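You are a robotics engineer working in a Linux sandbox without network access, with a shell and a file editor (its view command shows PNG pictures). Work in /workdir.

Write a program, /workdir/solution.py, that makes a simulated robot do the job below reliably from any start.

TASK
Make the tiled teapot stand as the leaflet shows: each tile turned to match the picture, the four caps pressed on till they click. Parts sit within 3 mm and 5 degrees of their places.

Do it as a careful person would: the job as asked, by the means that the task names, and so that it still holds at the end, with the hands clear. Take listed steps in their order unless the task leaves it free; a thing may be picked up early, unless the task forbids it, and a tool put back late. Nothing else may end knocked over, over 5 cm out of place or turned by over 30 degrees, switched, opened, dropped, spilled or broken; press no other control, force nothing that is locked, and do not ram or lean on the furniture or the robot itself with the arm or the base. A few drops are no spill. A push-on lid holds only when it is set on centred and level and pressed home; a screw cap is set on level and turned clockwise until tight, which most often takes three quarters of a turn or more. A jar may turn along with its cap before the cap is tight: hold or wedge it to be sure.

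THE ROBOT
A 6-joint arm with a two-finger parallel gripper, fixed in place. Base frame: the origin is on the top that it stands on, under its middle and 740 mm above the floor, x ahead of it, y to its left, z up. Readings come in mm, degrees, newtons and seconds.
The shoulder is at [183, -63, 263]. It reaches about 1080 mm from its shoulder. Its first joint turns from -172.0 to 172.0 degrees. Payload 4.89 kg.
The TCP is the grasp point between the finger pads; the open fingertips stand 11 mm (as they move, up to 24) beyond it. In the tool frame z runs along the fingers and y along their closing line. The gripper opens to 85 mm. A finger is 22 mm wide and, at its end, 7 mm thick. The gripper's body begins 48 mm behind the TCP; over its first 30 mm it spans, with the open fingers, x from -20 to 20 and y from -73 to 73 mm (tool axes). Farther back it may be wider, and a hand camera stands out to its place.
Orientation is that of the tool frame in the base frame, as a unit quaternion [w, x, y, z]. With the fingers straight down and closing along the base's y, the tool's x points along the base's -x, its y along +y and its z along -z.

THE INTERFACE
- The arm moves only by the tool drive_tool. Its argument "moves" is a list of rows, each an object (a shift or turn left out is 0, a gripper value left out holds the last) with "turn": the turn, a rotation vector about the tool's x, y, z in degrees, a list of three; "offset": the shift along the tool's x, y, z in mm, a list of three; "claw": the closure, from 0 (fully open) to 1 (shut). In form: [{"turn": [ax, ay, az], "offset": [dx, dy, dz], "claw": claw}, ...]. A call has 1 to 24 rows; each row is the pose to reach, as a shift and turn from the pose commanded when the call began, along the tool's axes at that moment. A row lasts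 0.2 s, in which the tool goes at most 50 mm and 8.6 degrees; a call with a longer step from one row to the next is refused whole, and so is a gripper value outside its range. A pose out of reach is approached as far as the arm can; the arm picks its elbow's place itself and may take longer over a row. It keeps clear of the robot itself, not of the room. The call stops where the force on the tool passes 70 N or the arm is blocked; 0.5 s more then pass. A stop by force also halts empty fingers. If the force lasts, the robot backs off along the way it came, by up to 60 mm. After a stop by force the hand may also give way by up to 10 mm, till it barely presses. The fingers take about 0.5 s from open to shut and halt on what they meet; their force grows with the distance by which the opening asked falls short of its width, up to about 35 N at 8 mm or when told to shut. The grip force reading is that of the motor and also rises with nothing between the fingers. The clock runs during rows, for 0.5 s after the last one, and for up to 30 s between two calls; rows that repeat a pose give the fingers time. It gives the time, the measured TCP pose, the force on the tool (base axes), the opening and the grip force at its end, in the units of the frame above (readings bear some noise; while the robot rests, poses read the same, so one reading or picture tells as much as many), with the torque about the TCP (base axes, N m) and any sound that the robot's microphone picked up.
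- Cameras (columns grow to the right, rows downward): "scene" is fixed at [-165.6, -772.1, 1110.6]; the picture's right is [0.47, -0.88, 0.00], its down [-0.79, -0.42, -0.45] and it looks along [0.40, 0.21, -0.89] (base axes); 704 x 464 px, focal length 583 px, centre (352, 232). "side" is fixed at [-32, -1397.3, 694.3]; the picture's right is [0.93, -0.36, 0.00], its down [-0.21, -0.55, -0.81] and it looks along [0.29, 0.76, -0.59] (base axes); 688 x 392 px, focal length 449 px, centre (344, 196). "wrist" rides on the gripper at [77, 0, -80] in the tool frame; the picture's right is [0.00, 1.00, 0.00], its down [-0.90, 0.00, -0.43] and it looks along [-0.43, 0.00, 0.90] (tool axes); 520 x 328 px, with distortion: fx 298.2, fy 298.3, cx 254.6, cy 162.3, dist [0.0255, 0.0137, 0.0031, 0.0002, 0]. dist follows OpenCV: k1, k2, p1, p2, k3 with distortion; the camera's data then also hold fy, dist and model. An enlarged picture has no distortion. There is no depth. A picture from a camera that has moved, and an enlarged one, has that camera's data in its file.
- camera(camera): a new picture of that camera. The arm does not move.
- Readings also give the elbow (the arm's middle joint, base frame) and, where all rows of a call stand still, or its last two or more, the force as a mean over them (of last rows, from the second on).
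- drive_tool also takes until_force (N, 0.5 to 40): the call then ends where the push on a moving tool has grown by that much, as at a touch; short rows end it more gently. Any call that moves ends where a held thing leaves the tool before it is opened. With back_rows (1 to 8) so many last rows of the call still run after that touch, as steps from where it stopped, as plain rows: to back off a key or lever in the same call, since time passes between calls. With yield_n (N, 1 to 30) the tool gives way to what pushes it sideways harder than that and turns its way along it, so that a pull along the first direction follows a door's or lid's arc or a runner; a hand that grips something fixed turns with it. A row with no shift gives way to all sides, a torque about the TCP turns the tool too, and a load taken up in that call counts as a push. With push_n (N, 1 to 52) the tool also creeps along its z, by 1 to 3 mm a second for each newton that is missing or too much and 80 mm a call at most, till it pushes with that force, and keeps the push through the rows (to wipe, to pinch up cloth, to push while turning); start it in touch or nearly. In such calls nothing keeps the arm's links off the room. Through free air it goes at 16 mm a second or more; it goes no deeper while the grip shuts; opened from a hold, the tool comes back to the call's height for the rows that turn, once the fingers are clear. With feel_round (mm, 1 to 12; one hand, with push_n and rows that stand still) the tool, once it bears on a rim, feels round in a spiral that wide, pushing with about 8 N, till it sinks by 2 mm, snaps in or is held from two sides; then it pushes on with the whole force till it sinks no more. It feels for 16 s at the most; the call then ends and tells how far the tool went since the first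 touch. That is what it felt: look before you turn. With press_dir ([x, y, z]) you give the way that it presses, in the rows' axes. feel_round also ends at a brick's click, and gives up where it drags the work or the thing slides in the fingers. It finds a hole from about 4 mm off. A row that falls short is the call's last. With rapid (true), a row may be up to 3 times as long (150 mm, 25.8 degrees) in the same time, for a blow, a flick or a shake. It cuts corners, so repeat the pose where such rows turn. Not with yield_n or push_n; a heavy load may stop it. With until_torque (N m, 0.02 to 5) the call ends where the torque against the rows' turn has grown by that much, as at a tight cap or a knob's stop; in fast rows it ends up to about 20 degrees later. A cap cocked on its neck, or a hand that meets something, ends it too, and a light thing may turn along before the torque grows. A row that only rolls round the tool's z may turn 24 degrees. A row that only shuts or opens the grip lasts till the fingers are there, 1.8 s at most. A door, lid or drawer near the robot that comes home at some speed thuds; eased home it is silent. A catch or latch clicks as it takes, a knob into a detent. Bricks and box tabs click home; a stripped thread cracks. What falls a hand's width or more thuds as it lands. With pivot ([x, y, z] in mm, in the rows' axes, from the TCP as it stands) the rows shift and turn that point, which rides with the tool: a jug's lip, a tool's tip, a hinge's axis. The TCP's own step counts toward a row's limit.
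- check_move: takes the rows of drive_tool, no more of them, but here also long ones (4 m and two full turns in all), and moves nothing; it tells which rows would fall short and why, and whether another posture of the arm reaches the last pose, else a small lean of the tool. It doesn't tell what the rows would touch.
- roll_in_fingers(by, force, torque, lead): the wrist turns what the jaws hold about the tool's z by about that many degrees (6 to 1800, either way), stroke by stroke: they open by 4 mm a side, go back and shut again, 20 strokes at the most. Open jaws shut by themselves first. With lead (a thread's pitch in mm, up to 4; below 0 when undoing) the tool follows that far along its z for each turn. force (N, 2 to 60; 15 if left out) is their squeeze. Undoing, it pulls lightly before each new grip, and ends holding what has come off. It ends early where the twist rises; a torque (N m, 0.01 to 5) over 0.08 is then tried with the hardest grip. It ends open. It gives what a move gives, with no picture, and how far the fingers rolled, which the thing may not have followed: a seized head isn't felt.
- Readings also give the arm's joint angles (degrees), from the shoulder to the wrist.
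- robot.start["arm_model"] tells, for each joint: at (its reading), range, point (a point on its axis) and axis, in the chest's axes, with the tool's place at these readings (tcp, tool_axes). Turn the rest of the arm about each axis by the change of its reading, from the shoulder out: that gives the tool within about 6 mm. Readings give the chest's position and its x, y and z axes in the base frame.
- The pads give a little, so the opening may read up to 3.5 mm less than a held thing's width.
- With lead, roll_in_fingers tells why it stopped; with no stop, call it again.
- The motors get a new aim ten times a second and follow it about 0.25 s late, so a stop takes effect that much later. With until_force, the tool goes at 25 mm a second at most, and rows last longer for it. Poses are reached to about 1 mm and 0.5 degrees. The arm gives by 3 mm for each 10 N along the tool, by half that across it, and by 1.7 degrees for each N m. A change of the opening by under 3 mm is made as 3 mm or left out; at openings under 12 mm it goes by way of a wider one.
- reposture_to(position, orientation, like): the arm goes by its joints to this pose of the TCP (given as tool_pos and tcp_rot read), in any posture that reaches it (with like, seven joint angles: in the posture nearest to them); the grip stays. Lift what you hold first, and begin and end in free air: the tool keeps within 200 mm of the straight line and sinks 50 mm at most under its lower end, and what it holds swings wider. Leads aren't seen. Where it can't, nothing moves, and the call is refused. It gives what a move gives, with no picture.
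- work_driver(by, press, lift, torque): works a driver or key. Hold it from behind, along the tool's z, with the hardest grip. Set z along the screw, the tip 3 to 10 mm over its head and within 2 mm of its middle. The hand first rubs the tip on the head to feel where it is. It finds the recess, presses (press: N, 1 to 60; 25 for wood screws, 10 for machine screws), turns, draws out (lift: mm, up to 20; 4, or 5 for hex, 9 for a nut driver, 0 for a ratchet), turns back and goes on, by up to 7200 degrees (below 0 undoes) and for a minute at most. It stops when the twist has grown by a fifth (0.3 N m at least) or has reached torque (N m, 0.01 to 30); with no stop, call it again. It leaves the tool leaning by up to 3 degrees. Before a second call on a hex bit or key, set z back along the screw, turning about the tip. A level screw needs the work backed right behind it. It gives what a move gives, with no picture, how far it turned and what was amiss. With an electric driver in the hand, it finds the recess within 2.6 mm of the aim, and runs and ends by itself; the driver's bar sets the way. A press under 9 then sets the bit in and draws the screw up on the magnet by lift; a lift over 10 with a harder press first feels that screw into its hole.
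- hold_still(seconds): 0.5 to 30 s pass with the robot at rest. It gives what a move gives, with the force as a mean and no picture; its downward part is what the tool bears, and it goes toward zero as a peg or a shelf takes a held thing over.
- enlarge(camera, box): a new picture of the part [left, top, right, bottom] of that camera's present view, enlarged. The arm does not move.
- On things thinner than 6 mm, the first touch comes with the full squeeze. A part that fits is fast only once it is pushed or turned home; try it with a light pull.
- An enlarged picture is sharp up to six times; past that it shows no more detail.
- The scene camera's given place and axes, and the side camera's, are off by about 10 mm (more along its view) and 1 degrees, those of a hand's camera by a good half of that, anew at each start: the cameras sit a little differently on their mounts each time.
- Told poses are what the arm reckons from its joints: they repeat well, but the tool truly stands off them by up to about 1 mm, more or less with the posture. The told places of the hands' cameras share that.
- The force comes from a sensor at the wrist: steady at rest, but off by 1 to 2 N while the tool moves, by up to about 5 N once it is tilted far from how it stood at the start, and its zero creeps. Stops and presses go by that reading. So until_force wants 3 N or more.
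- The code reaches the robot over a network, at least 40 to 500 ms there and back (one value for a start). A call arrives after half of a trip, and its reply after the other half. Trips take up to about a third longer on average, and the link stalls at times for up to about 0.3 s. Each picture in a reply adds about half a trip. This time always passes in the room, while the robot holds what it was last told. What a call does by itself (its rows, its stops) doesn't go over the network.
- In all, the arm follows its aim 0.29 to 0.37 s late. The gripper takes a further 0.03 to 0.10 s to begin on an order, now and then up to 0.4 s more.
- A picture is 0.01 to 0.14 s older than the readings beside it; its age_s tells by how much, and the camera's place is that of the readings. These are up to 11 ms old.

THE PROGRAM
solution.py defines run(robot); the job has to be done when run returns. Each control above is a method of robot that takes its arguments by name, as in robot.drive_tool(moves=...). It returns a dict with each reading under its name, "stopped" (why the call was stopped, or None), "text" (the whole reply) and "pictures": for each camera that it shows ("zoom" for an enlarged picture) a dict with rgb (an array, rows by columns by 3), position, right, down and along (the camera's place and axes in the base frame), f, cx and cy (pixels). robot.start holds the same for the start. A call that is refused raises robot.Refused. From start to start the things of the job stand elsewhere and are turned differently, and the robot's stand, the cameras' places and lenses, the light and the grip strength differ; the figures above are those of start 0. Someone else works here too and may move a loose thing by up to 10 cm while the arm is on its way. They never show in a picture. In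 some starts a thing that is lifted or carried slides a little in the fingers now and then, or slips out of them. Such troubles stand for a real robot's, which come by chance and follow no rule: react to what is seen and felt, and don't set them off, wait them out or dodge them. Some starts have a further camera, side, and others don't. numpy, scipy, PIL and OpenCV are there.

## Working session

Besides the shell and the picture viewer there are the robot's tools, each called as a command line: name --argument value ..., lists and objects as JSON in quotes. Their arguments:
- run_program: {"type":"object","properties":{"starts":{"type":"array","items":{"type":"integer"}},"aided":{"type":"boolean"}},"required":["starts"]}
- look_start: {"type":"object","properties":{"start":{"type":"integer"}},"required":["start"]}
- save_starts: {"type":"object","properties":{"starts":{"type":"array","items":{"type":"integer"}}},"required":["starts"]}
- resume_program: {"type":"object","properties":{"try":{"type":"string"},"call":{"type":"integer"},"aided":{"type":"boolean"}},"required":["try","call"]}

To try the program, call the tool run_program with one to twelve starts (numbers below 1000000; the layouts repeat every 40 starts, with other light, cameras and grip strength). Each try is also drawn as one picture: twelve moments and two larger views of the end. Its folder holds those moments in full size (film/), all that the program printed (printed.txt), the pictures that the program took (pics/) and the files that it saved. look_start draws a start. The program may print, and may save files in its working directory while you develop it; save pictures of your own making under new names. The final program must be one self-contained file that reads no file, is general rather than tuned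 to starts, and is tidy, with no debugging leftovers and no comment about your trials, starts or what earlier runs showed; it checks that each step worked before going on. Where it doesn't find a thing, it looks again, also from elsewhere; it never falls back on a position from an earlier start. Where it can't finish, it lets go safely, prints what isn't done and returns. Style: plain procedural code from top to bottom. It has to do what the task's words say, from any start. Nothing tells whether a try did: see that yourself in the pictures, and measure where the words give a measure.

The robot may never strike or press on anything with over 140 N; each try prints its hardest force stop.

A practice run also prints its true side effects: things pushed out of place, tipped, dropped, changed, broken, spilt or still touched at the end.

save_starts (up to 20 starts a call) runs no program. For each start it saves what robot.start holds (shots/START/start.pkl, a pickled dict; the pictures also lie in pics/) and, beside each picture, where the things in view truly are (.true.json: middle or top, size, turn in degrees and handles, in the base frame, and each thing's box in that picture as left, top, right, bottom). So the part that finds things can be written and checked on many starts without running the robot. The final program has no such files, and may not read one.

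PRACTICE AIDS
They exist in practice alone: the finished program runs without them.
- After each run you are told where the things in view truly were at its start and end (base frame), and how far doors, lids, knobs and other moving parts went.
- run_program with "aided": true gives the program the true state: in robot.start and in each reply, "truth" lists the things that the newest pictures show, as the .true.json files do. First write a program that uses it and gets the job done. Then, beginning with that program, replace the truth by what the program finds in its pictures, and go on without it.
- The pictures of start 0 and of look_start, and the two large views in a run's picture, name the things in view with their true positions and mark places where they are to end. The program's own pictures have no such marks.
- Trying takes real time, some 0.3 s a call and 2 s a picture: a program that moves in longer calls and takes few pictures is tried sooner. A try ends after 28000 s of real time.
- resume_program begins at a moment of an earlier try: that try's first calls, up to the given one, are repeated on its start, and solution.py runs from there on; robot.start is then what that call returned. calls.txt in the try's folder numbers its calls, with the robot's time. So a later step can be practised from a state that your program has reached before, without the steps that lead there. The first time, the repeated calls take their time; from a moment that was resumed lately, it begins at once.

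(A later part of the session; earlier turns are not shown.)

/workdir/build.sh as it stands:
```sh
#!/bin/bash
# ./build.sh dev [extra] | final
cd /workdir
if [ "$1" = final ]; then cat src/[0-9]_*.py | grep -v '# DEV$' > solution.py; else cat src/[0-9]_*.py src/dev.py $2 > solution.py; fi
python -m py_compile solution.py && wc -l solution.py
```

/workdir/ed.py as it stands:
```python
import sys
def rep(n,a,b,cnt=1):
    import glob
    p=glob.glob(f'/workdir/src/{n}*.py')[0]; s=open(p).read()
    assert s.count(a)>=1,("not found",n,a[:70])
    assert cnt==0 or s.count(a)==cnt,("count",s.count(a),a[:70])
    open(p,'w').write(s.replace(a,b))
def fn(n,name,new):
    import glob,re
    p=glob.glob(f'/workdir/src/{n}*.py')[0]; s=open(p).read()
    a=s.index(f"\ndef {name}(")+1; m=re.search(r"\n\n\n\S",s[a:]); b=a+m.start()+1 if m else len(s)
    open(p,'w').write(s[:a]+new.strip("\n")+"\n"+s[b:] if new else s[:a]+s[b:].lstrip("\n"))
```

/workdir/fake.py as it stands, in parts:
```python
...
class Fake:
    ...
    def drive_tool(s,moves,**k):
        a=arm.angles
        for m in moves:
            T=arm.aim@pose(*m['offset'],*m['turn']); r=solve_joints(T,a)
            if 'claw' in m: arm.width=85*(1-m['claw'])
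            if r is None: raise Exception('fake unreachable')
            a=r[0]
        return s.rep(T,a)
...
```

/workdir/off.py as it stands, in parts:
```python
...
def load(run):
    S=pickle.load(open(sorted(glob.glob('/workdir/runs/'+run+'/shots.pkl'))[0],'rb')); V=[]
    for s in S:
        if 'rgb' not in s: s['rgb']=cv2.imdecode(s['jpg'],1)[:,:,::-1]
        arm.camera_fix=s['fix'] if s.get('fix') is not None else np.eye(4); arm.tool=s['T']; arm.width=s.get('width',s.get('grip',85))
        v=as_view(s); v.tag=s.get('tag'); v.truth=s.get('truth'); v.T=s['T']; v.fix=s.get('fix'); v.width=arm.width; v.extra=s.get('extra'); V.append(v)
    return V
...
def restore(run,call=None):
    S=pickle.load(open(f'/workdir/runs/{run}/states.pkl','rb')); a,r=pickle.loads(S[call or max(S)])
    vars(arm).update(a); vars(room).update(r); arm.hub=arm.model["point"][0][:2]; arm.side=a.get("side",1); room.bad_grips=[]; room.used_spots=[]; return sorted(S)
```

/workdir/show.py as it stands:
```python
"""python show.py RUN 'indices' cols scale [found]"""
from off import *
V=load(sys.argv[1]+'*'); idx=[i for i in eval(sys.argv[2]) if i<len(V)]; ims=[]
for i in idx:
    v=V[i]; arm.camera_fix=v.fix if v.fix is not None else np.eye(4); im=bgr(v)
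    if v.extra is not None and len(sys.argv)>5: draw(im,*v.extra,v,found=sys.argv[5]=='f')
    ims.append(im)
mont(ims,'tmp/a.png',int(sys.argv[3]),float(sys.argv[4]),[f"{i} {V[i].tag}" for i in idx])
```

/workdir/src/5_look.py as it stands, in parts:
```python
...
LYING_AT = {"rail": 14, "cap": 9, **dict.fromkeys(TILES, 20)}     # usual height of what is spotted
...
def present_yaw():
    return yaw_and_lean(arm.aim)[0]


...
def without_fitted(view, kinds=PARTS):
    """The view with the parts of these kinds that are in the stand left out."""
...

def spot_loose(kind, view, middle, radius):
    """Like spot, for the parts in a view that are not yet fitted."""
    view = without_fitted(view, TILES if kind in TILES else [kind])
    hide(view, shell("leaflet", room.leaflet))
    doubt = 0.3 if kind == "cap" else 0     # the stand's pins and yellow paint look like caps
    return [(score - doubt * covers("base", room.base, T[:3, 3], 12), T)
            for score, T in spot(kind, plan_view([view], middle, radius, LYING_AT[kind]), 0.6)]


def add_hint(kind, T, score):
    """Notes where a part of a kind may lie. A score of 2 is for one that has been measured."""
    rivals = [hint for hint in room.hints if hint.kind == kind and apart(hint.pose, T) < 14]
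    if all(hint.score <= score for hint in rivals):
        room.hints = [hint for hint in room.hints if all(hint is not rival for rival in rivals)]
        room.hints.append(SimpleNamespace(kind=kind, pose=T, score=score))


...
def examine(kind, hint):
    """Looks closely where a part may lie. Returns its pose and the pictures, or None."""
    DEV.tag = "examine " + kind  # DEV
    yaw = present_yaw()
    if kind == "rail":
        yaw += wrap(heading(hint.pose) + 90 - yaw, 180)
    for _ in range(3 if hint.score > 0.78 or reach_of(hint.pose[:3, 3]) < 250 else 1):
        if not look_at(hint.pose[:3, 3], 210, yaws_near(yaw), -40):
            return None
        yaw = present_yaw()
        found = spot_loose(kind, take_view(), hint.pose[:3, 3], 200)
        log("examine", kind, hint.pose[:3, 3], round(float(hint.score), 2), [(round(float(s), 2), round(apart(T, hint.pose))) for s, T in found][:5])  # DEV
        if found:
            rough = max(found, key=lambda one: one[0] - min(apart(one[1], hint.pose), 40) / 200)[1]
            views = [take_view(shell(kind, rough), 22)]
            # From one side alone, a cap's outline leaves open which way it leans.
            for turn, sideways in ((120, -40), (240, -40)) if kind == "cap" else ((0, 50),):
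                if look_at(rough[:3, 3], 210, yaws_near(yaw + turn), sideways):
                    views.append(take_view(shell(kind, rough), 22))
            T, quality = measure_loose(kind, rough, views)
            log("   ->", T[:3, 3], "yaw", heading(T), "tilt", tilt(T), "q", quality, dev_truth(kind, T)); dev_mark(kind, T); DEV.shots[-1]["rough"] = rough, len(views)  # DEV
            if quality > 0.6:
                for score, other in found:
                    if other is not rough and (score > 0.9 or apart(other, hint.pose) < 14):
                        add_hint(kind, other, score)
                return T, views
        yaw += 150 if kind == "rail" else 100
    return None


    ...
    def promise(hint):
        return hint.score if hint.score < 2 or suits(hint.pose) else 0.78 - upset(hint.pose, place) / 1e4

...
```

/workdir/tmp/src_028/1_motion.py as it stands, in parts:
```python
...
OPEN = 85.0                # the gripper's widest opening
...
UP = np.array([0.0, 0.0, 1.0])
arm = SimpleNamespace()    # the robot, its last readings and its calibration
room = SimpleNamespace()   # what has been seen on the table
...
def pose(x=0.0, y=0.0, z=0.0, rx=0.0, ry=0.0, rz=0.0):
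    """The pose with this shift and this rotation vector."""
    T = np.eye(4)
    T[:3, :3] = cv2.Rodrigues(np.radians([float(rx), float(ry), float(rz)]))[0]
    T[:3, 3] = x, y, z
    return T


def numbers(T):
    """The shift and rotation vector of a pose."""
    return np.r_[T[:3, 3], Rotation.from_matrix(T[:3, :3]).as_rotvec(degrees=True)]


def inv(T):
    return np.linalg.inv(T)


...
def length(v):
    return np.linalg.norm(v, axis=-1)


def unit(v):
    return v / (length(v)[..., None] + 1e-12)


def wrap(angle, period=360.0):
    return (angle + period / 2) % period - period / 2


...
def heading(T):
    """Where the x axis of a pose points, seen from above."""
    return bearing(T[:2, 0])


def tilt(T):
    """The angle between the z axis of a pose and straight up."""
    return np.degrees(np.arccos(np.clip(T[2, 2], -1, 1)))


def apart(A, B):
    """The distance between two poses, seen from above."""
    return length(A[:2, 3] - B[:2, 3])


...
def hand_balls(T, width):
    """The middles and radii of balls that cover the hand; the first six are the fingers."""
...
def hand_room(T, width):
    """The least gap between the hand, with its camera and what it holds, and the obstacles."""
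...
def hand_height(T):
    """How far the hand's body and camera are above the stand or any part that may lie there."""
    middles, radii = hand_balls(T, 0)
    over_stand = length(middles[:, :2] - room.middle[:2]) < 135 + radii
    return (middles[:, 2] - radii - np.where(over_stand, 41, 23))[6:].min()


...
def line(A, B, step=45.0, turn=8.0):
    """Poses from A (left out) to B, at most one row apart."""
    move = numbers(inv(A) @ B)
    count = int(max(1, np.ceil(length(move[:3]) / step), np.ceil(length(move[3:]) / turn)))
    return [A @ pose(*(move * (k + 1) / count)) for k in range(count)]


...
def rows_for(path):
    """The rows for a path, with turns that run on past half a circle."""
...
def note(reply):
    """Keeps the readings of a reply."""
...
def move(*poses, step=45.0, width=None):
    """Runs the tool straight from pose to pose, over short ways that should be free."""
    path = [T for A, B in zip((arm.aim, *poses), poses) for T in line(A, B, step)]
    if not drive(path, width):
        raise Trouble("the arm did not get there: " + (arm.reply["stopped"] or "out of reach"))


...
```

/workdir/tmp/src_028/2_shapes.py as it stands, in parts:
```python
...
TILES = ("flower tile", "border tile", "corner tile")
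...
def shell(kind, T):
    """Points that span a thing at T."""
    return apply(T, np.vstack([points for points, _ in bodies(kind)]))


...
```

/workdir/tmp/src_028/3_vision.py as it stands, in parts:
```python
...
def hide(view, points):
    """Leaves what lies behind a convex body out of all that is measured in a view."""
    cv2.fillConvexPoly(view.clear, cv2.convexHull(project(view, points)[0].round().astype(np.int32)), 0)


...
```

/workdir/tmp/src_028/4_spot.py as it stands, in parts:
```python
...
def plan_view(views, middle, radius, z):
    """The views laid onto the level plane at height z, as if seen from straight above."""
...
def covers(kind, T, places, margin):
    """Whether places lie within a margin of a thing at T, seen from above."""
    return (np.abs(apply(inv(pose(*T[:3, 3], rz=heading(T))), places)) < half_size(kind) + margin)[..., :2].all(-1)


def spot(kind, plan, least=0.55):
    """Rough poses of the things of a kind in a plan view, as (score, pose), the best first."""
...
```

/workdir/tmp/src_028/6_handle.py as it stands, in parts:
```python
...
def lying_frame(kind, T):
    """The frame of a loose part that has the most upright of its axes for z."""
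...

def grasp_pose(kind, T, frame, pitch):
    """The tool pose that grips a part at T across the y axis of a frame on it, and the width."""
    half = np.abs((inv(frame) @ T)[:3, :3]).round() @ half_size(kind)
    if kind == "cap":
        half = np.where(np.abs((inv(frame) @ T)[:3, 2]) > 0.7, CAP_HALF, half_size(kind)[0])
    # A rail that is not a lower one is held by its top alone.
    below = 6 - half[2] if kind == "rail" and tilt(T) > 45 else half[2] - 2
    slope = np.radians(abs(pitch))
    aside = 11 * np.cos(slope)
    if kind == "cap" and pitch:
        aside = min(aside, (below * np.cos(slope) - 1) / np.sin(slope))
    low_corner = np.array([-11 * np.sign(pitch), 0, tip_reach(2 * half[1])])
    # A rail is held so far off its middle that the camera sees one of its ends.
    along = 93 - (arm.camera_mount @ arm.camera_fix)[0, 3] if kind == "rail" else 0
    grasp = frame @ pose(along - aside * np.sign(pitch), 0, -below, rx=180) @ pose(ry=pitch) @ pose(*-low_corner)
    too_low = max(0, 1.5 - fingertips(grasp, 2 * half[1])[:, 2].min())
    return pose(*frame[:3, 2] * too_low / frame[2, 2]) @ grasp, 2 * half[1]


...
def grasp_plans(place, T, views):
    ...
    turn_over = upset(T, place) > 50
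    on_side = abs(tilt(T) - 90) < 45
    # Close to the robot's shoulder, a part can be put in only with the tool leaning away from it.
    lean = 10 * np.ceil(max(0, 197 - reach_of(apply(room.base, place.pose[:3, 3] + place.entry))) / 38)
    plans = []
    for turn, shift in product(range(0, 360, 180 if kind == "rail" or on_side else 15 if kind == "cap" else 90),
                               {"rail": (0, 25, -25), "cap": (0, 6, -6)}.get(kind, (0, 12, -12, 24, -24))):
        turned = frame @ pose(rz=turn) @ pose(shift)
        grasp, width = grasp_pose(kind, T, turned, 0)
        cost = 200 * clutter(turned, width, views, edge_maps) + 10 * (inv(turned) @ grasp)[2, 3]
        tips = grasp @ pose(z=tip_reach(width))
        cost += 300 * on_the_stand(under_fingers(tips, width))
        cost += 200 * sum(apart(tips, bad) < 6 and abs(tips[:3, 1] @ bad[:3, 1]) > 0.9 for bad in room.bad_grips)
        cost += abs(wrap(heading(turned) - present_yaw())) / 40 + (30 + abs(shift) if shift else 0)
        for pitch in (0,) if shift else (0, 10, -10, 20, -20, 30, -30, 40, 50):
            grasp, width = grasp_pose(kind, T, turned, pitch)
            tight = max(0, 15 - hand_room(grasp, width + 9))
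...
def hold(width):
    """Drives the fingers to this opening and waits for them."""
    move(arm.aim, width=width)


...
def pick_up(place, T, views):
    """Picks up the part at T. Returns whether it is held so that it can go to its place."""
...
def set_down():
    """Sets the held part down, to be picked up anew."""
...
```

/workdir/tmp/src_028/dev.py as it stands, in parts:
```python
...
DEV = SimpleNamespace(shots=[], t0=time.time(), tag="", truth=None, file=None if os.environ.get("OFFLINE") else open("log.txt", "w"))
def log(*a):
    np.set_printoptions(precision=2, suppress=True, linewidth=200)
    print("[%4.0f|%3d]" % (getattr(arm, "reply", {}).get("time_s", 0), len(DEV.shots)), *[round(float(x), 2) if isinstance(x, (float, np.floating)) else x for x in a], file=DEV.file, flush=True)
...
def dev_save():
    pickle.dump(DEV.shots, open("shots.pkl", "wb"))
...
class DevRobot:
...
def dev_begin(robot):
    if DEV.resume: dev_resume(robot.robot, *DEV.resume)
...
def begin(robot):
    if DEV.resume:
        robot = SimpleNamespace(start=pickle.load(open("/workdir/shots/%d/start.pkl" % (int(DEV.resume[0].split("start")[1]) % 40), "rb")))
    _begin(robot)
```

```bash
cd /workdir && ./lg 028_start52 709 780 | cut -c1-180; ./lg 028_start52 1206 1400 | cut -c1-180; python show.py 028_start52 '[121,122,123,124,127,137]' 3 1 f
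```

```text
[ 709|116] placed corner tile [-0.51 0.09 0. ] [0.07 0.02 0.01] q 1.0
[ 709|116] ===== corner tile [-48. 48.] call 464
[ 712|117] examine corner tile [ 307.7 -210. 20. ] 0.95 [(0.94, 124), (0.94, 85), (0.93, 2), (0.66, 122), (0.62, 150)]
[ 715|119] -> [ 310.04 -210.32 15.68] yaw -91.96 tilt 0.74 q 1.0 | truth off [ 0. -0.3 -0.3] yaw 88.0 tilt 0
[ 715|119] plan cost 169.84 yaw -91.96 lean 0.0 stance [0. 0. 0.] True room 80.8
[ 728|120] pregrasp [-0.15 -0.29 0.01 -0.09 0.1 -0.18] 1.0
[ 733|120] gripped 48.0 of 47.44 force [ 0. -1.2 0.4] [-0.55 0.47 -0.33 -0.09 -0.24 -0.01]
[ 740|121] base check [-0.1 0.03 0.03] 0.9
[ 745|121] !! stopped in row 18: the held thing left the tool; the commanded pose is now the measured one
[ 745|121] TROUBLE the arm stopped on its way: stopped in row 18: the held thing left the tool; the commanded pose is now the measured one
[ 747|121] ===== corner tile [-48. 48.] call 486
[ 750|122] examine corner tile [ 296.27 -470.19 10. ] 3.0 [(0.62, 128)]
[ 754|124] -> [ 264.21 -587.65 4.88] yaw -153.01 tilt 44.61 q 0.16 | truth off [ -39.8 -107.7 -29.1] yaw -30.0 tilt 0
[ 759|125] examine corner tile [ 296.27 -470.19 10. ] 3.0 [(0.64, 98)]
[ 762|127] -> [ 346.17 -383.82 16.5 ] yaw 28.57 tilt 17.69 q 0.07 | truth off [-26.8 70.2 -4.5] yaw 168.0 tilt 0
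[ 773|128] examine corner tile [ 296.27 -470.19 10. ] 3.0 [(0.62, 98)]
[ 776|130] -> [ 347.52 -393.59 17.34] yaw 29.3 tilt 44.52 q 0.22 | truth off [-25.5 60.4 -3.7] yaw 168.0 tilt 0
[ 780|131] examine corner tile [ 217.7 -296. 20. ] 0.94 [(0.94, 100), (0.92, 2), (0.64, 39), (0.6, 133)]
[1206|203] examine corner tile [ 165.99 -682.99 20. ] 0.61 []
[1206|203] TROUBLE no corner tile is to be found
[1206|203] ===== corner tile [ 48. -48.] call 776
[1354|229] examine corner tile [ 166.74 -686.53 20. ] 0.61 []
[1358|230] examine corner tile [ 345.84 -389.46 20. ] 0.6 [(0.61, 39)]
[1361|232] -> [ 386.1 -402.92 19.3 ] yaw 22.62 tilt 47.9 q 0.23 | truth off [13.1 51.1 -1.7] yaw 168.0 tilt 0
[1361|232] TROUBLE no corner tile is to be found
[1361|232] ===== corner tile [ 48. -48.] call 865
[1364|233] base check [ 0.02 -0.46 -0.03] 0.94
[1375|235] placed flower tile [-0.24 0.18 0.17] [-0.17 -0.21 -0.33] q 0.24
[1375|235] placed border tile [-0.08 0.81 0.18] [0.28 0.28 0.08] q 0.91
[1375|235] placed border tile [ 0.26 -0.31 0.22] [-0.15 0.4 -0.21] q 1.0
[1375|235] placed border tile [-0.23 0.2 0.18] [-0.04 0.23 -0.05] q 1.0
[1375|235] placed border tile [-0.68 0.05 0.32] [-0.03 -0.75 0.01] q 0.7
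[1375|235] placed corner tile [-0.1 0.22 0.12] [ 0.06 -0.21 -0.03] q 1.0
[1375|235] placed corner tile [0.12 0.16 0.34] [-0.46 0.37 -0.01] q 0.98
[1375|235] placed corner tile [ 0.42 -0.66 0.38] [-0.22 0.12 -0.13] q 1.0
[1375|235] placed corner tile [-3.48 0.84 0.02] [-0.07 -0.29 6.19] q 0.07
```

View /workdir/tmp/a.png

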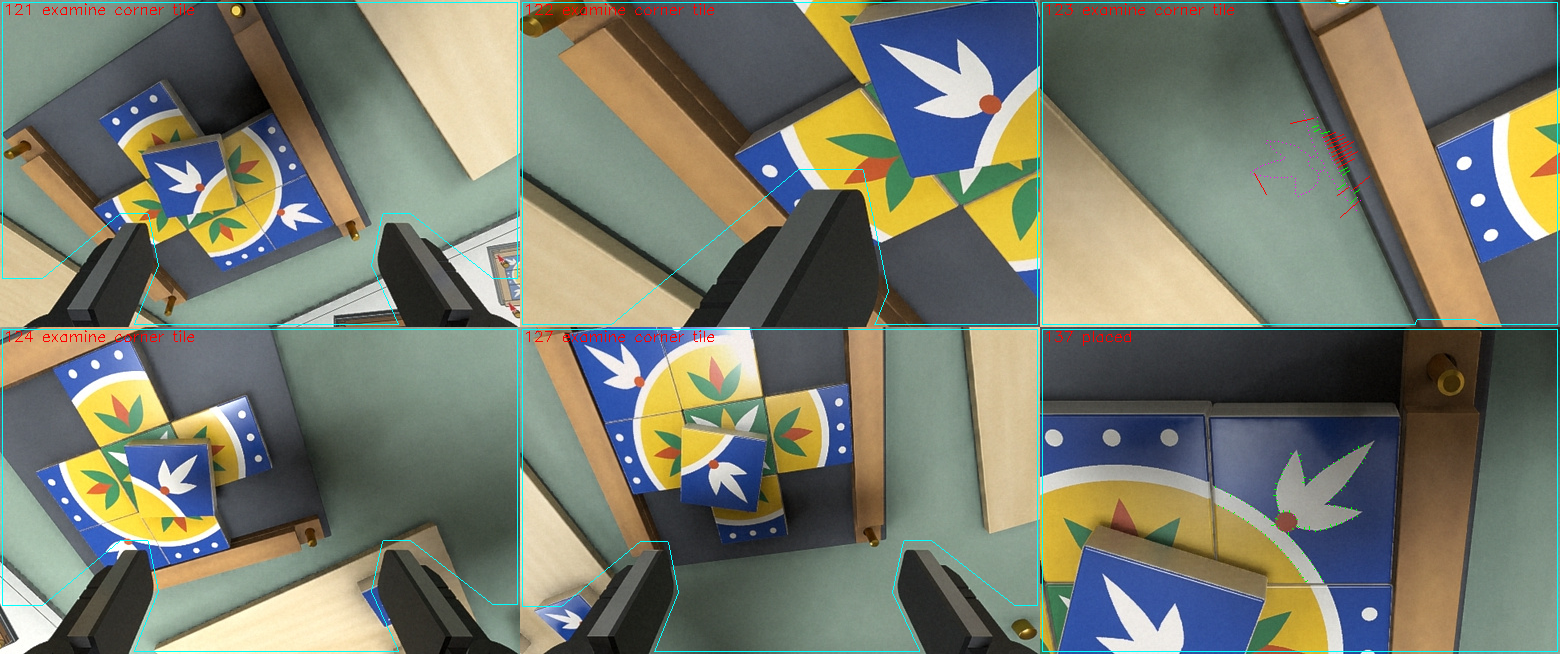

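```bash
cd /workdir && cat > t9.py <<'E'
from off import *
V=load('028_start52'); restore('028_start52',628)
print([ (i) for i,v in enumerate(V) if v.tag=='survey'][14:30])
for i in [121,124,127]+[i for i,v in enumerate(V) if v.tag=='survey' and 170<i<188][-4:]:
    v=V[i]
    for kind in ('corner tile','border tile'):
      for z in (20,40):
        f=spot(kind,plan_view([v],room.middle,110,z),0.6)
        print(i,kind,z,[(round(float(s),2),*np.round(numbers(inv(room.base)@T)[[0,1,5]]).astype(int).tolist()) for s,T in f])
E
python t9.py
```

```text
[174, 175, 176, 177, 178, 179, 180, 181, 182, 183, 184, 188, 189, 190, 191, 192]
121 corner tile 20 [(0.94, 52, 47, 3), (0.9, -5, -3, 165), (0.69, 70, 13, -33), (0.66, -66, -10, 138), (0.66, 52, -37, -114), (0.62, -33, -52, 156)]
121 corner tile 40 [(0.92, -13, 8, 165), (0.92, 39, 52, 3), (0.68, 56, 21, -33), (0.66, -69, 2, 138), (0.64, 44, -21, -96)]
121 border tile 20 [(0.94, 53, -2, 3), (0.85, 3, 48, 93), (0.73, 42, 30, 39), (0.72, 47, 80, -87), (0.72, -49, -4, -177), (0.62, 21, -5, -141), (0.62, 14, 81, -87)]
121 border tile 40 [(0.89, 38, 9, 3), (0.78, -4, 53, 84), (0.7, 33, 81, -87), (0.68, -51, 6, -177), (0.61, 27, 41, 39)]
124 corner tile 20 [(0.9, -2, 16, 165), (0.68, 71, 16, -33), (0.65, 38, -47, -69), (0.65, -60, -19, 165), (0.63, -10, 51, 129), (0.62, 64, -25, -87)]
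124 corner tile 40 [(0.92, -13, 8, 165), (0.67, 56, 2, -42), (0.63, 41, -32, -105), (0.63, -12, 41, 111), (0.62, -64, -22, 165)]
124 border tile 20 [(0.93, 54, 2, 3), (0.9, 3, -48, -87), (0.74, 4, 54, 84), (0.72, -49, 2, -177), (0.71, 19, 86, -96)]
124 border tile 40 [(0.9, 38, -2, 3), (0.84, -7, -48, -87), (0.7, -6, 42, 84), (0.68, 6, 73, -87), (0.65, -52, -3, -177)]
127 corner tile 20 [(0.92, 47, 52, 3), (0.9, -20, 14, 165), (0.62, -22, 51, 120), (0.61, -36, -48, 156)]
127 corner tile 40 [(0.91, -13, 8, 165), (0.82, 45, 43, -6), (0.62, -12, 43, 111)]
127 border tile 20 [(0.9, -3, -49, -87), (0.85, 0, 54, 84), (0.74, 40, 28, 30), (0.7, 21, 85, -87), (0.66, -6, -83, 84), (0.65, -34, -19, 66), (0.63, 2, 13, -150)]
127 border tile 40 [(0.83, 3, -48, -87), (0.78, 21, 38, 66), (0.71, 28, 72, -87), (0.6, 6, -80, 93)]
181 corner tile 20 [(0.9, -50, -49, -177), (0.86, -49, 49, 93), (0.82, -15, 7, 165), (0.67, -68, 16, 120)]
181 corner tile 40 [(0.9, -46, -47, -177), (0.85, -46, 48, 93), (0.81, -13, 8, 165), (0.66, -63, -15, 147)]
181 border tile 20 [(0.9, 0, -51, -87), (0.72, -30, -82, 93), (0.71, -48, -18, -159), (0.65, 3, -83, 93), (0.64, -50, 16, 156), (0.64, -21, 45, 111), (0.61, -63, -83, 84)]
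181 border tile 40 [(0.88, 1, -47, -87), (0.71, -29, -78, 84), (0.68, -45, -16, -159), (0.64, 4, -79, 93), (0.61, -21, 43, 111)]
182 corner tile 20 [(0.92, -50, -49, -177), (0.86, -49, 51, 93), (0.81, -15, 9, 156), (0.68, -68, 16, 120), (0.68, 48, 50, 3)]
182 corner tile 40 [(0.9, -46, -47, -177), (0.84, -46, 46, 93), (0.81, -13, 8, 156), (0.67, -63, -15, 147), (0.66, 46, 45, -6)]
182 border tile 20 [(0.81, 0, 52, 93), (0.73, -20, -45, -114), (0.72, -45, -81, 93), (0.72, 30, 83, -87), (0.72, -49, -16, -159), (0.71, -17, 83, -87), (0.63, -48, 19, 156), (0.61, -81, 30, -6), (0.6, 63, 82, -96)]
182 border tile 40 [(0.77, 3, 46, 84), (0.73, -26, 77, -87), (0.73, -23, -39, -123), (0.72, 25, 77, -87), (0.72, -27, -77, 93), (0.69, -45, -14, -159), (0.64, -60, -78, 84), (0.6, 60, 77, -96)]
183 corner tile 20 [(0.85, 50, 50, 3), (0.84, -49, 51, 93), (0.73, -11, 10, 156), (0.6, -66, 17, 120)]
183 corner tile 40 [(0.83, 46, 45, 3), (0.82, -48, 45, 84), (0.71, -13, 8, 156)]
183 border tile 20 [(0.76, 2, 52, 84), (0.7, 30, 83, -87), (0.65, -29, 80, -96), (0.65, -51, 4, -177), (0.63, 50, 3, 3)]
183 border tile 40 [(0.73, 10, 45, 75), (0.69, 25, 77, -87), (0.68, -30, 78, -87), (0.61, -47, 13, 165)]
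184 corner tile 20 [(0.82, -48, -49, -177), (0.72, -11, 8, 165), (0.65, 50, 48, 3)]
184 corner tile 40 [(0.82, -46, -47, -177), (0.72, -11, 8, 165), (0.62, 45, 45, 3)]
184 border tile 20 [(0.78, 2, -50, -87), (0.68, -42, -83, 93), (0.61, -43, -23, -150), (0.61, 50, 1, 3), (0.61, -9, -84, 93)]
184 border tile 40 [(0.73, -1, -47, -87), (0.67, -37, -77, 93)]
```

```bash
cd /workdir && python - <<'E'
from ed import *
fn(5,'spot_loose','''def is_fitted(kind, T):
    """Whether a part at about T is one that is already in its place."""
    return any(apart(T, room.base @ place.seen) < 11 and T[2, 3] < place.seen[2, 3] + 6
               and abs(wrap(heading(T) - heading(room.base @ place.seen), place.symmetry)) < 20
               for place in room.places if place.kind == kind and place.seen is not None)


def spot_loose(kind, view, middle, radius):
    """Like spot, for the parts in a view that are not yet fitted."""
    view = without_fitted(view, [] if kind in TILES else [kind])
    hide(view, shell("leaflet", room.leaflet))
    doubt = {"rail": 0, "cap": 0.3}.get(kind, 0.1)     # much on the stand looks like a cap or a tile
    return [(score - doubt * covers("base", room.base, T[:3, 3], 12), T)
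            for score, T in spot(kind, plan_view([view], middle, radius, LYING_AT[kind]), 0.6)
            if not is_fitted(kind, T)]
''')
rep(5,'''    DEV.tag = "examine " + kind  # DEV
    yaw = present_yaw()
''','''    def promise(one):
        score, T = one
        return score - min(apart(T, hint.pose), 40) / 200 - 0.15 * sum(apart(T, other) < 15 for other in tried)

    DEV.tag = "examine " + kind  # DEV
    yaw, tried = present_yaw(), []
''')
rep(5,'''            rough = max(found, key=lambda one: one[0] - min(apart(one[1], hint.pose), 40) / 200)[1]
''','''            rough = max(found, key=promise)[1]
            tried.append(rough)
''')
rep(5,'            if quality > 0.6:\n','            if quality > 0.6 and not is_fitted(kind, T):\n')
rep(6,'''def grasp_pose(kind, T, frame, pitch):
    """The tool pose that grips a part at T across the y axis of a frame on it, and the width."""
''','''def grasp_pose(place, T, frame, pitch):
    """The tool pose that grips a part at T across the y axis of a frame on it, and the width."""
    kind = place.kind
''')
rep(6,'''    # A rail that is not a lower one is held by its top alone.
    below = 6 - half[2] if kind == "rail" and tilt(T) > 45 else half[2] - 2''','''    # A rail is held by its top alone, unless it can go straight in as a lower one.
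    below = 6 - half[2] if kind == "rail" and tilt(T) + tilt(place.pose) > 45 else half[2] - 2''')
import re
s=open('src/6_handle.py').read().replace('grasp_pose(kind, T, turned','grasp_pose(place, T, turned'); open('src/6_handle.py','w').write(s)
E
cat > src/x_exp.py <<'E'
DEV.resume = ("028_start54", 664)
def release():
    held, arm.held = arm.held, None
    if tilt(arm.aim) > 150 or not DEV.var:
        hold(held.width + 6); move(arm.aim @ pose(z=-30), step=10); return
    _, opening, how = DEV.var
    away = -unit(arm.aim[:3, 2] * (1, 1, 0))
    if how == "h":
        hold(held.width + opening); log("opened", arm.width, arm.force, arm.tool[2, 3] - arm.aim[2, 3])
        move(pose(*20 * away) @ arm.aim, step=4); log("drawn", arm.force)
    elif how == "m":
        path = line(arm.aim, pose(*50 * away) @ arm.aim, 10)
        rows = rows_for(path); rows[2]["claw"] = float(1 - (held.width + opening) / OPEN)
        note(arm.robot.drive_tool(moves=rows)); arm.aim = path[-1]
    else:
        hold(held.width + opening)
    move(arm.aim @ pose(z=-30), step=10)
def look(kind):
    hint = max([h for h in room.hints if h.kind == kind], key=lambda h: h.score); room.hints = [h for h in room.hints if h is not hint]
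    return examine(kind, hint)
def run(robot):
    robot = DevRobot(robot); begin(robot); dev_begin(robot)
    lower, upper = room.places[0], room.places[12]
    room.hints = [h for h in room.hints if h.kind != "rail"]; add_hint("rail", pose(127, -779, 12, rz=50), 2)
    todo = [(50, 3.2, "h"), (44, 3.2, "h"), (56, 3.2, "h"), (56, 6, "a"), (50, 6, "m"), (50, 6, "h"), (56, 6, "m")] * 2
    DEV.var = None
    try:
        while True:
            T, views = look("rail")
            if DEV.var: print("RESULT", DEV.var, round(tilt(T)))
            if not todo: break
            DEV.var = todo.pop(0) if tilt(T) < 20 else None
            pick_up(upper if DEV.var else lower, T, views)
            if DEV.var: arm.held.stance = pose(rx=np.sign(numbers(arm.held.stance)[3]) * DEV.var[0])
            room.used_spots = []
            set_down(); dev_save()
    finally:
        dev_save()
def has_room(held, T, taken):
    middles, radii = hand_balls(T, held.width)
    return (hand_height(T) > -26 and hand_room(T, held.width) > 20
            and not covers(held.kind, lying_frame(held.kind, T @ held.grip), taken, 36).any()
            and (length(taken[:, None] + 12 * UP - middles) > radii + 20).all())
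E
./build.sh dev src/x_exp.py
```

```text
1829 solution.py
```

resume_program --try "028_start54" --call 664 --aided true

```text
start 54: the program crashed; ended at 1446 s after 392 calls; force stops 0; side effects: none; picture: runs/029_start54/film.png
truly, at the start (base frame, mm): slate base middle [322.0, -557.0, 18.0], turned -62.0 degrees; flower tile middle [349.0, -325.0, 16.0], turned -83.0 degrees; border tile middle [220.0, -174.0, 16.0], turned -2.0 degrees; corner tile middle [400.0, -260.0, 16.0], turned -92.0 degrees; border tile middle [305.0, -148.0, 16.0], turned -57.0 degrees; corner tile middle [220.0, -260.0, 16.0], turned 2.0 degrees; border tile middle [425.0, -333.0, 16.0], turned -61.0 degrees; corner tile middle [310.0, -260.0, 16.0], turned 88.0 degrees; border tile middle [460.0, -158.0, 13.0], turned 13.0 degrees; corner tile middle [220.0, -346.0, 16.0], turned -178.0 degrees; frame rail middle [260.0, -840.0, 16.0], turned -90.0 degrees; frame rail middle [312.0, -840.0, 16.0], turned -90.0 degrees; frame rail middle [369.0, -840.0, 16.0], turned -90.0 degrees; frame rail middle [421.0, -840.0, 16.0], turned -90.0 degrees; corner cap middle [239.0, -723.0, 15.0], turned 167.0 degrees; corner cap middle [150.0, -849.0, 6.0], turned -154.0 degrees
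truly, at the end (base frame, mm): slate base middle [322.0, -555.0, 18.0], turned -62.0 degrees; flower tile middle [323.0, -556.0, 21.0], turned -62.0 degrees; border tile middle [346.0, -598.0, 21.0], turned 28.0 degrees; corner tile middle [257.0, -536.0, 21.0], turned -62.0 degrees; border tile middle [365.0, -532.0, 21.0], turned 118.0 degrees; corner tile middle [303.0, -621.0, 21.0], turned 28.0 degrees; border tile middle [299.0, -513.0, 21.0], turned -152.0 degrees; corner tile middle [342.0, -490.0, 21.0], turned -152.0 degrees; border tile middle [280.0, -578.0, 21.0], turned -62.0 degrees; corner tile middle [388.0, -575.0, 21.0], turned 118.0 degrees; frame rail middle [361.0, -628.0, 21.0], turned 29.0 degrees; frame rail middle [283.0, -483.0, 21.0], turned -152.0 degrees; frame rail middle [26.0, -685.0, 7.0], turned 20.0 degrees; frame rail middle [250.0, -594.0, 21.0], turned -62.0 degrees; corner cap middle [239.0, -723.0, 15.0], turned 167.0 degrees; corner cap middle [150.0, -849.0, 6.0], turned -154.0 degrees
RESULT (50, 3.2, 'h') 0
RESULT (44, 3.2, 'h') 0
RESULT (56, 3.2, 'h') 0
RESULT (56, 6, 'a') 0
RESULT (50, 6, 'm') 0
RESULT (50, 6, 'h') 0
RESULT (56, 6, 'm') 0
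RESULT (50, 3.2, 'h') 0
RESULT (44, 3.2, 'h') 0
RESULT (56, 3.2, 'h') 0
RESULT (56, 6, 'a') 0
RESULT (50, 6, 'm') 90
Traceback (most recent call last):
  File "solution.py", line 1822, in run
    set_down(); dev_save()
    ~~~~~~~~^^
  File "solution.py", line 1386, in set_down
    release()
    ~~~~~~~^^
  File "solution.py", line 1803, in release
    move(arm.aim @ pose(z=-30), step=10)
    ~~~~^^^^^^^^^^^^^^^^^^^^^^^^^^^^^^^^
  File "solution.py", line 425, in move
    raise Trouble("the arm did not get there: " + (arm.reply["stopped"] or "out of reach"))
<run_path>.Trouble: the arm did not get there: out of reach
```

```bash
cd /workdir && ./lg 028_start11 0 900 | grep -v -e placed -e "lined" -e "rail top" | cut -c1-170
```

```text
[ 67| 13] base [(0.98, 0.52)] [404.78 55.52 0. 0. 0. 44.46]
[ 67| 13] leaflet [(0.8, 0.58), (0.53, 0.09)] [594.13 132.43 6. 0. 0. 45.44]
[ 115| 25] calibrated [406.05 56.32 0. 0. 0. 43.7 ] 0.87 [ 1.54 0.6 3.41 -0.17 -0.53 -0.5 ] 12
[ 115| 25] calibrated [406.2 56.35 0. 0. 0. 43.71] 0.9 [ 1.55 0.62 3.41 -0.17 -0.53 -0.5 ] 4
[ 115| 25] ===== rail [ 0. -82.] call 79
[ 145| 26] examine rail [ 601.59 -160.03 14. ] 1.0 [(0.99, 51), (0.98, 0), (0.83, 55), (0.71, 103)]
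[ 148| 28] -> [ 602.15 -161.04 16.31] yaw 135.01 tilt 0.31 q 0.78 | truth off [-0.9 -0. 0.3] yaw -45.0 tilt 0
[ 148| 28] plan cost 201.31 yaw 135.01 lean 0.0 stance [0. 0. 0.] True room 162.36
[ 155| 29] pregrasp [ 0. -0. -0. -0. -0. 0.] 0.0
[ 155| 29] TROUBLE the rail is no longer where it was seen
[ 155| 29] ===== rail [ 0. -82.] call 90
[ 160| 30] examine rail [ 602.15 -161.04 16.31] 2.0 [(0.93, 51), (0.88, 52), (0.78, 59)]
[ 163| 32] -> [ 656.89 -173.55 16.58] yaw 135.73 tilt 0.34 q 0.97 | truth off [-0.1 -0.5 0.6] yaw -44.0 tilt 0
[ 163| 32] plan cost 202.99 yaw -44.27 lean 0.0 stance [0. 0. 0.] True room 149.77
[ 175| 33] pregrasp [ 0.36 -0. -0.6 -0.01 0.08 0.15] 0.91
[ 180| 33] TROUBLE the fingers met something on their way round the rail
[ 180| 33] ===== rail [ 0. -82.] call 105
[ 184| 34] base check [-0.07 0.16 0.02] 0.99
[ 199| 37] examine rail [ 656.89 -173.55 16.58] 2.0 [(0.96, 4), (0.75, 53), (0.7, 92)]
[ 202| 39] -> [ 656.81 -173.42 16.11] yaw 135.84 tilt 0.09 q 0.97 | truth off [-0.2 -0.4 0.1] yaw -44.0 tilt 0
[ 202| 39] plan cost 201.24 yaw 135.84 lean 0.0 stance [0. 0. 0.] True room 139.07
[ 209| 40] pregrasp [ 0.3 -0.3 -0.12 0.02 0.14 -0.05] 0.77
[ 214| 40] TROUBLE the fingers met something on their way round the rail
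[ 214| 40] ===== rail [ 0. -82.] call 129
[ 218| 41] base check [-0.12 0.22 0.09] 0.84
[ 233| 44] examine rail [ 656.81 -173.42 16.11] 2.0 [(0.91, 4), (0.89, 55), (0.8, 87)]
[ 236| 46] -> [ 656.55 -173.63 16.42] yaw 135.92 tilt 0.33 q 0.79 | truth off [-0.4 -0.6 0.4] yaw -44.0 tilt 0
[ 236| 46] plan cost 390.42 yaw 135.92 lean 0.0 stance [0. 0. 0.] False room 137.41
[ 242| 47] pregrasp [ 0.48 -0.37 -0.17 0.02 0.19 -0.19] 0.87
[ 247| 47] TROUBLE the fingers met something on their way round the rail
[ 247| 47] ===== rail [ 0. -82.] call 153
[ 251| 48] base check [0.03 0.28 0.05] 0.92
[ 267| 51] examine rail [ 656.55 -173.63 16.42] 2.0 [(0.91, 2), (0.88, 57), (0.79, 95)]
[ 270| 53] -> [ 656.66 -173.56 16.36] yaw 135.88 tilt 0.3 q 0.8 | truth off [-0.3 -0.6 0.4] yaw -44.0 tilt 0
[ 270| 53] plan cost 388.87 yaw -44.12 lean 0.0 stance [0. 0. 0.] False room 141.97
[ 276| 54] pregrasp [-0.02 -0.2 -0.38 -0.03 0.12 0.08] 0.8
[ 281| 54] TROUBLE the fingers met something on their way round the rail
[ 281| 54] ===== rail [ 0. -82.] call 177
[ 285| 55] base check [-0.2 0.06 0.03] 0.96
[ 300| 58] examine rail [ 656.66 -173.56 16.36] 2.0 [(0.96, 4), (0.73, 51), (0.7, 93)]
[ 303| 60] -> [ 656.73 -173.34 16.56] yaw 135.82 tilt 0.14 q 0.98 | truth off [-0.3 -0.3 0.6] yaw -44.0 tilt 0
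[ 303| 60] plan cost 351.9 yaw 135.82 lean 0.0 stance [0. 0. 0.] False room 145.17
[ 310| 61] pregrasp [-0.3 -0.29 -0.56 -0.01 0.05 -0.11] 0.79
[ 315| 61] TROUBLE the fingers met something on their way round the rail
[ 315| 61] ===== rail [ 0. -82.] call 201
[ 319| 62] base check [0.11 0.31 0.02] 0.95
[ 334| 65] examine rail [ 656.73 -173.34 16.56] 2.0 [(0.91, 2), (0.89, 57), (0.79, 95)]
[ 337| 67] -> [ 656.73 -173.66 16.48] yaw 135.97 tilt 0.41 q 0.84 | truth off [-0.3 -0.7 0.5] yaw -44.0 tilt 0
[ 337| 67] plan cost 400.14 yaw -44.03 lean 0.0 stance [0. 0. 0.] False room 160.52
[ 344| 68] pregrasp [-0.09 -0.08 -0.5 0.08 0. -0.01] 0.95
[ 349| 68] gripped 17.9 of 18.0 force [ 0. -0.5 2.5] [ 0.21 0.17 -0.61 0.13 -0.3 0.13]
[ 352| 69] held [ 0.01 -0.15 0.11] [ 0.08 0.1 -0. ] at [-44. 0.1 20.45] q 0.75 w 17.9 | truth off [ 0.5 -0.8 0.3] yaw -44.0 tilt 0
[ 358| 71] free spot [ 486.78 -348.48 0. ] 0.13 -0.22 0.12
[ 375| 71] set down -0.55 [ 486.33 -349.6 6.83] 0.57
[ 389| 72] examine rail [ 486.33 -349.6 8. ] 1.5 [(0.99, 4)]
[ 392| 74] -> [ 486.14 -349.37 7.38] yaw 136.18 tilt 0.32 q 0.66 | truth off [-0.9 -0.4 0.4] yaw -44.0 tilt 0
[ 392| 74] plan cost 213.43 yaw -43.82 lean 0.0 stance [0. 0. 0.] True room 338.15
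[ 404| 75] pregrasp [-0.05 -0.22 -0.57 -0.02 -0. -0.1 ] 0.94
[ 410| 75] gripped 17.9 of 18.0 force [0.3 0.2 0.4] [-0.22 0.66 -0.02 0. 0. 0.08]
[ 412| 76] held [-0. -0.23 0.07] [-0.17 0.03 -0. ] at [-18.92 0.03 19.69] q 0.9 w 17.9 | truth off [-0.3 -0.2 -0.2] yaw -44.0 tilt 0
[ 427| 77] base check [-0.15 -0.04 0.1 ] 0.99
[ 431| 78] held [0. 0.43 0.01] [ 0.12 0.02 -0.01] at [-18.79 0.05 19.67] q 0.9 w 17.9 | truth off [-0.3 -0.7 -0.6] yaw -136.0 tilt 0
[ 437| 78] lowered [ 0.11 -0.6 -0.56 -0.3 -0.06 -0.03] F [ 0.3 -0.1 0.2] [0.04, 0.07, 0.01]
[ 456| 79] base check [-0.41 -0.15 -0. ] 0.77
[ 460| 80] ===== rail [ 0. 82.] call 284
[ 470| 80] SWUNG -1 [ 435.88 -136.81 150. ] [-39.5 25. 0. 105.7 -49.2 -90.1 89.9]
[ 501| 84] SWUNG 1 [ 435.88 -136.81 150. ] [-39.7 2.6 0. 136.4 138.9 89.9 -90.2]
[ 504| 85] examine rail [682.65 -86.3 14. ] 0.99 [(0.99, 3), (0.95, 51)]
[ 507| 87] -> [679.37 -83.99 16.42] yaw 135.08 tilt 179.66 q 0.96 | truth off [-0.6 0. 0.4] yaw -45.0 tilt 180
[ 516| 87] SWUNG -1 [ 435.88 -136.81 150. ] [-39.7 25. 0. 105.7 -49.2 -90. 90.1]
[ 518| 88] examine rail [ 562.65 -196.3 14. ] 0.99 [(0.97, 4), (0.73, 105)]
[ 526| 89] SWUNG 1 [ 435.88 -136.81 150. ] [-39.6 2.7 0. 136.3 138.9 90. -90. ]
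[ 529| 90] -> [ 565.41 -197.8 16.46] yaw 135.01 tilt 0.31 q 0.6 | truth off [-0.6 0.2 0.5] yaw -45.0 tilt 0
[ 529| 90] plan cost 205.32 yaw 135.01 lean 0.0 stance [0. 0. 0.] True room 207.76
[ 539| 90] SWUNG -1 [ 435.88 -136.81 150. ] [-39.5 25. 0. 105.7 -49.3 -90.1 90.2]
[ 549| 91] pregrasp [ 0.01 -0.47 -0.11 0.03 0.02 -0.1 ] 0.86
[ 554| 91] gripped 17.9 of 18.0 force [0. 0.1 0.6] [ 0.63 0.02 -0.44 0.04 0.11 -0.06]
[ 557| 92] held [ 0.01 -0.14 0.03] [0.01 0.05 0.01] at [-19.61 0.05 19.62] q 0.93 w 17.9 | truth off [-0.1 0.7 0.3] yaw -45.0 tilt 0
[ 561| 93] base check [-0.12 -0. -0.14] 0.84
[ 566| 94] held [ 0. -0.22 -0.06] [ 0.09 -0.04 0. ] at [-19.52 0.01 19.63] q 0.93 w 17.9 | truth off [ 0.4 0.7 -0.1] yaw -136.0 tilt 0
[ 573| 94] lowered [-0.2 -0.24 0.02 0.1 0.18 -0.08] F [0. 0.4 0.9] [-0.03, 0.04, 0.01]
[ 592| 95] base check [-0.1 -0.19 0.01] 0.89
[ 596| 96] ===== flower tile [0. 0.] call 361
[ 606| 96] SWUNG 1 [ 435.88 -136.81 150. ] [-39.4 2.7 0. 136.3 139. 90.1 90.1]
[ 653|101] !! out of reach, approached as far as the arm can: row 23 (row 23: the arm would meet the robot's body; short by 31.0 mm and 2.0 degrees)
[ 855|128] TROUBLE no flower tile is to be found
[ 855|128] ===== flower tile [0. 0.] call 514
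```

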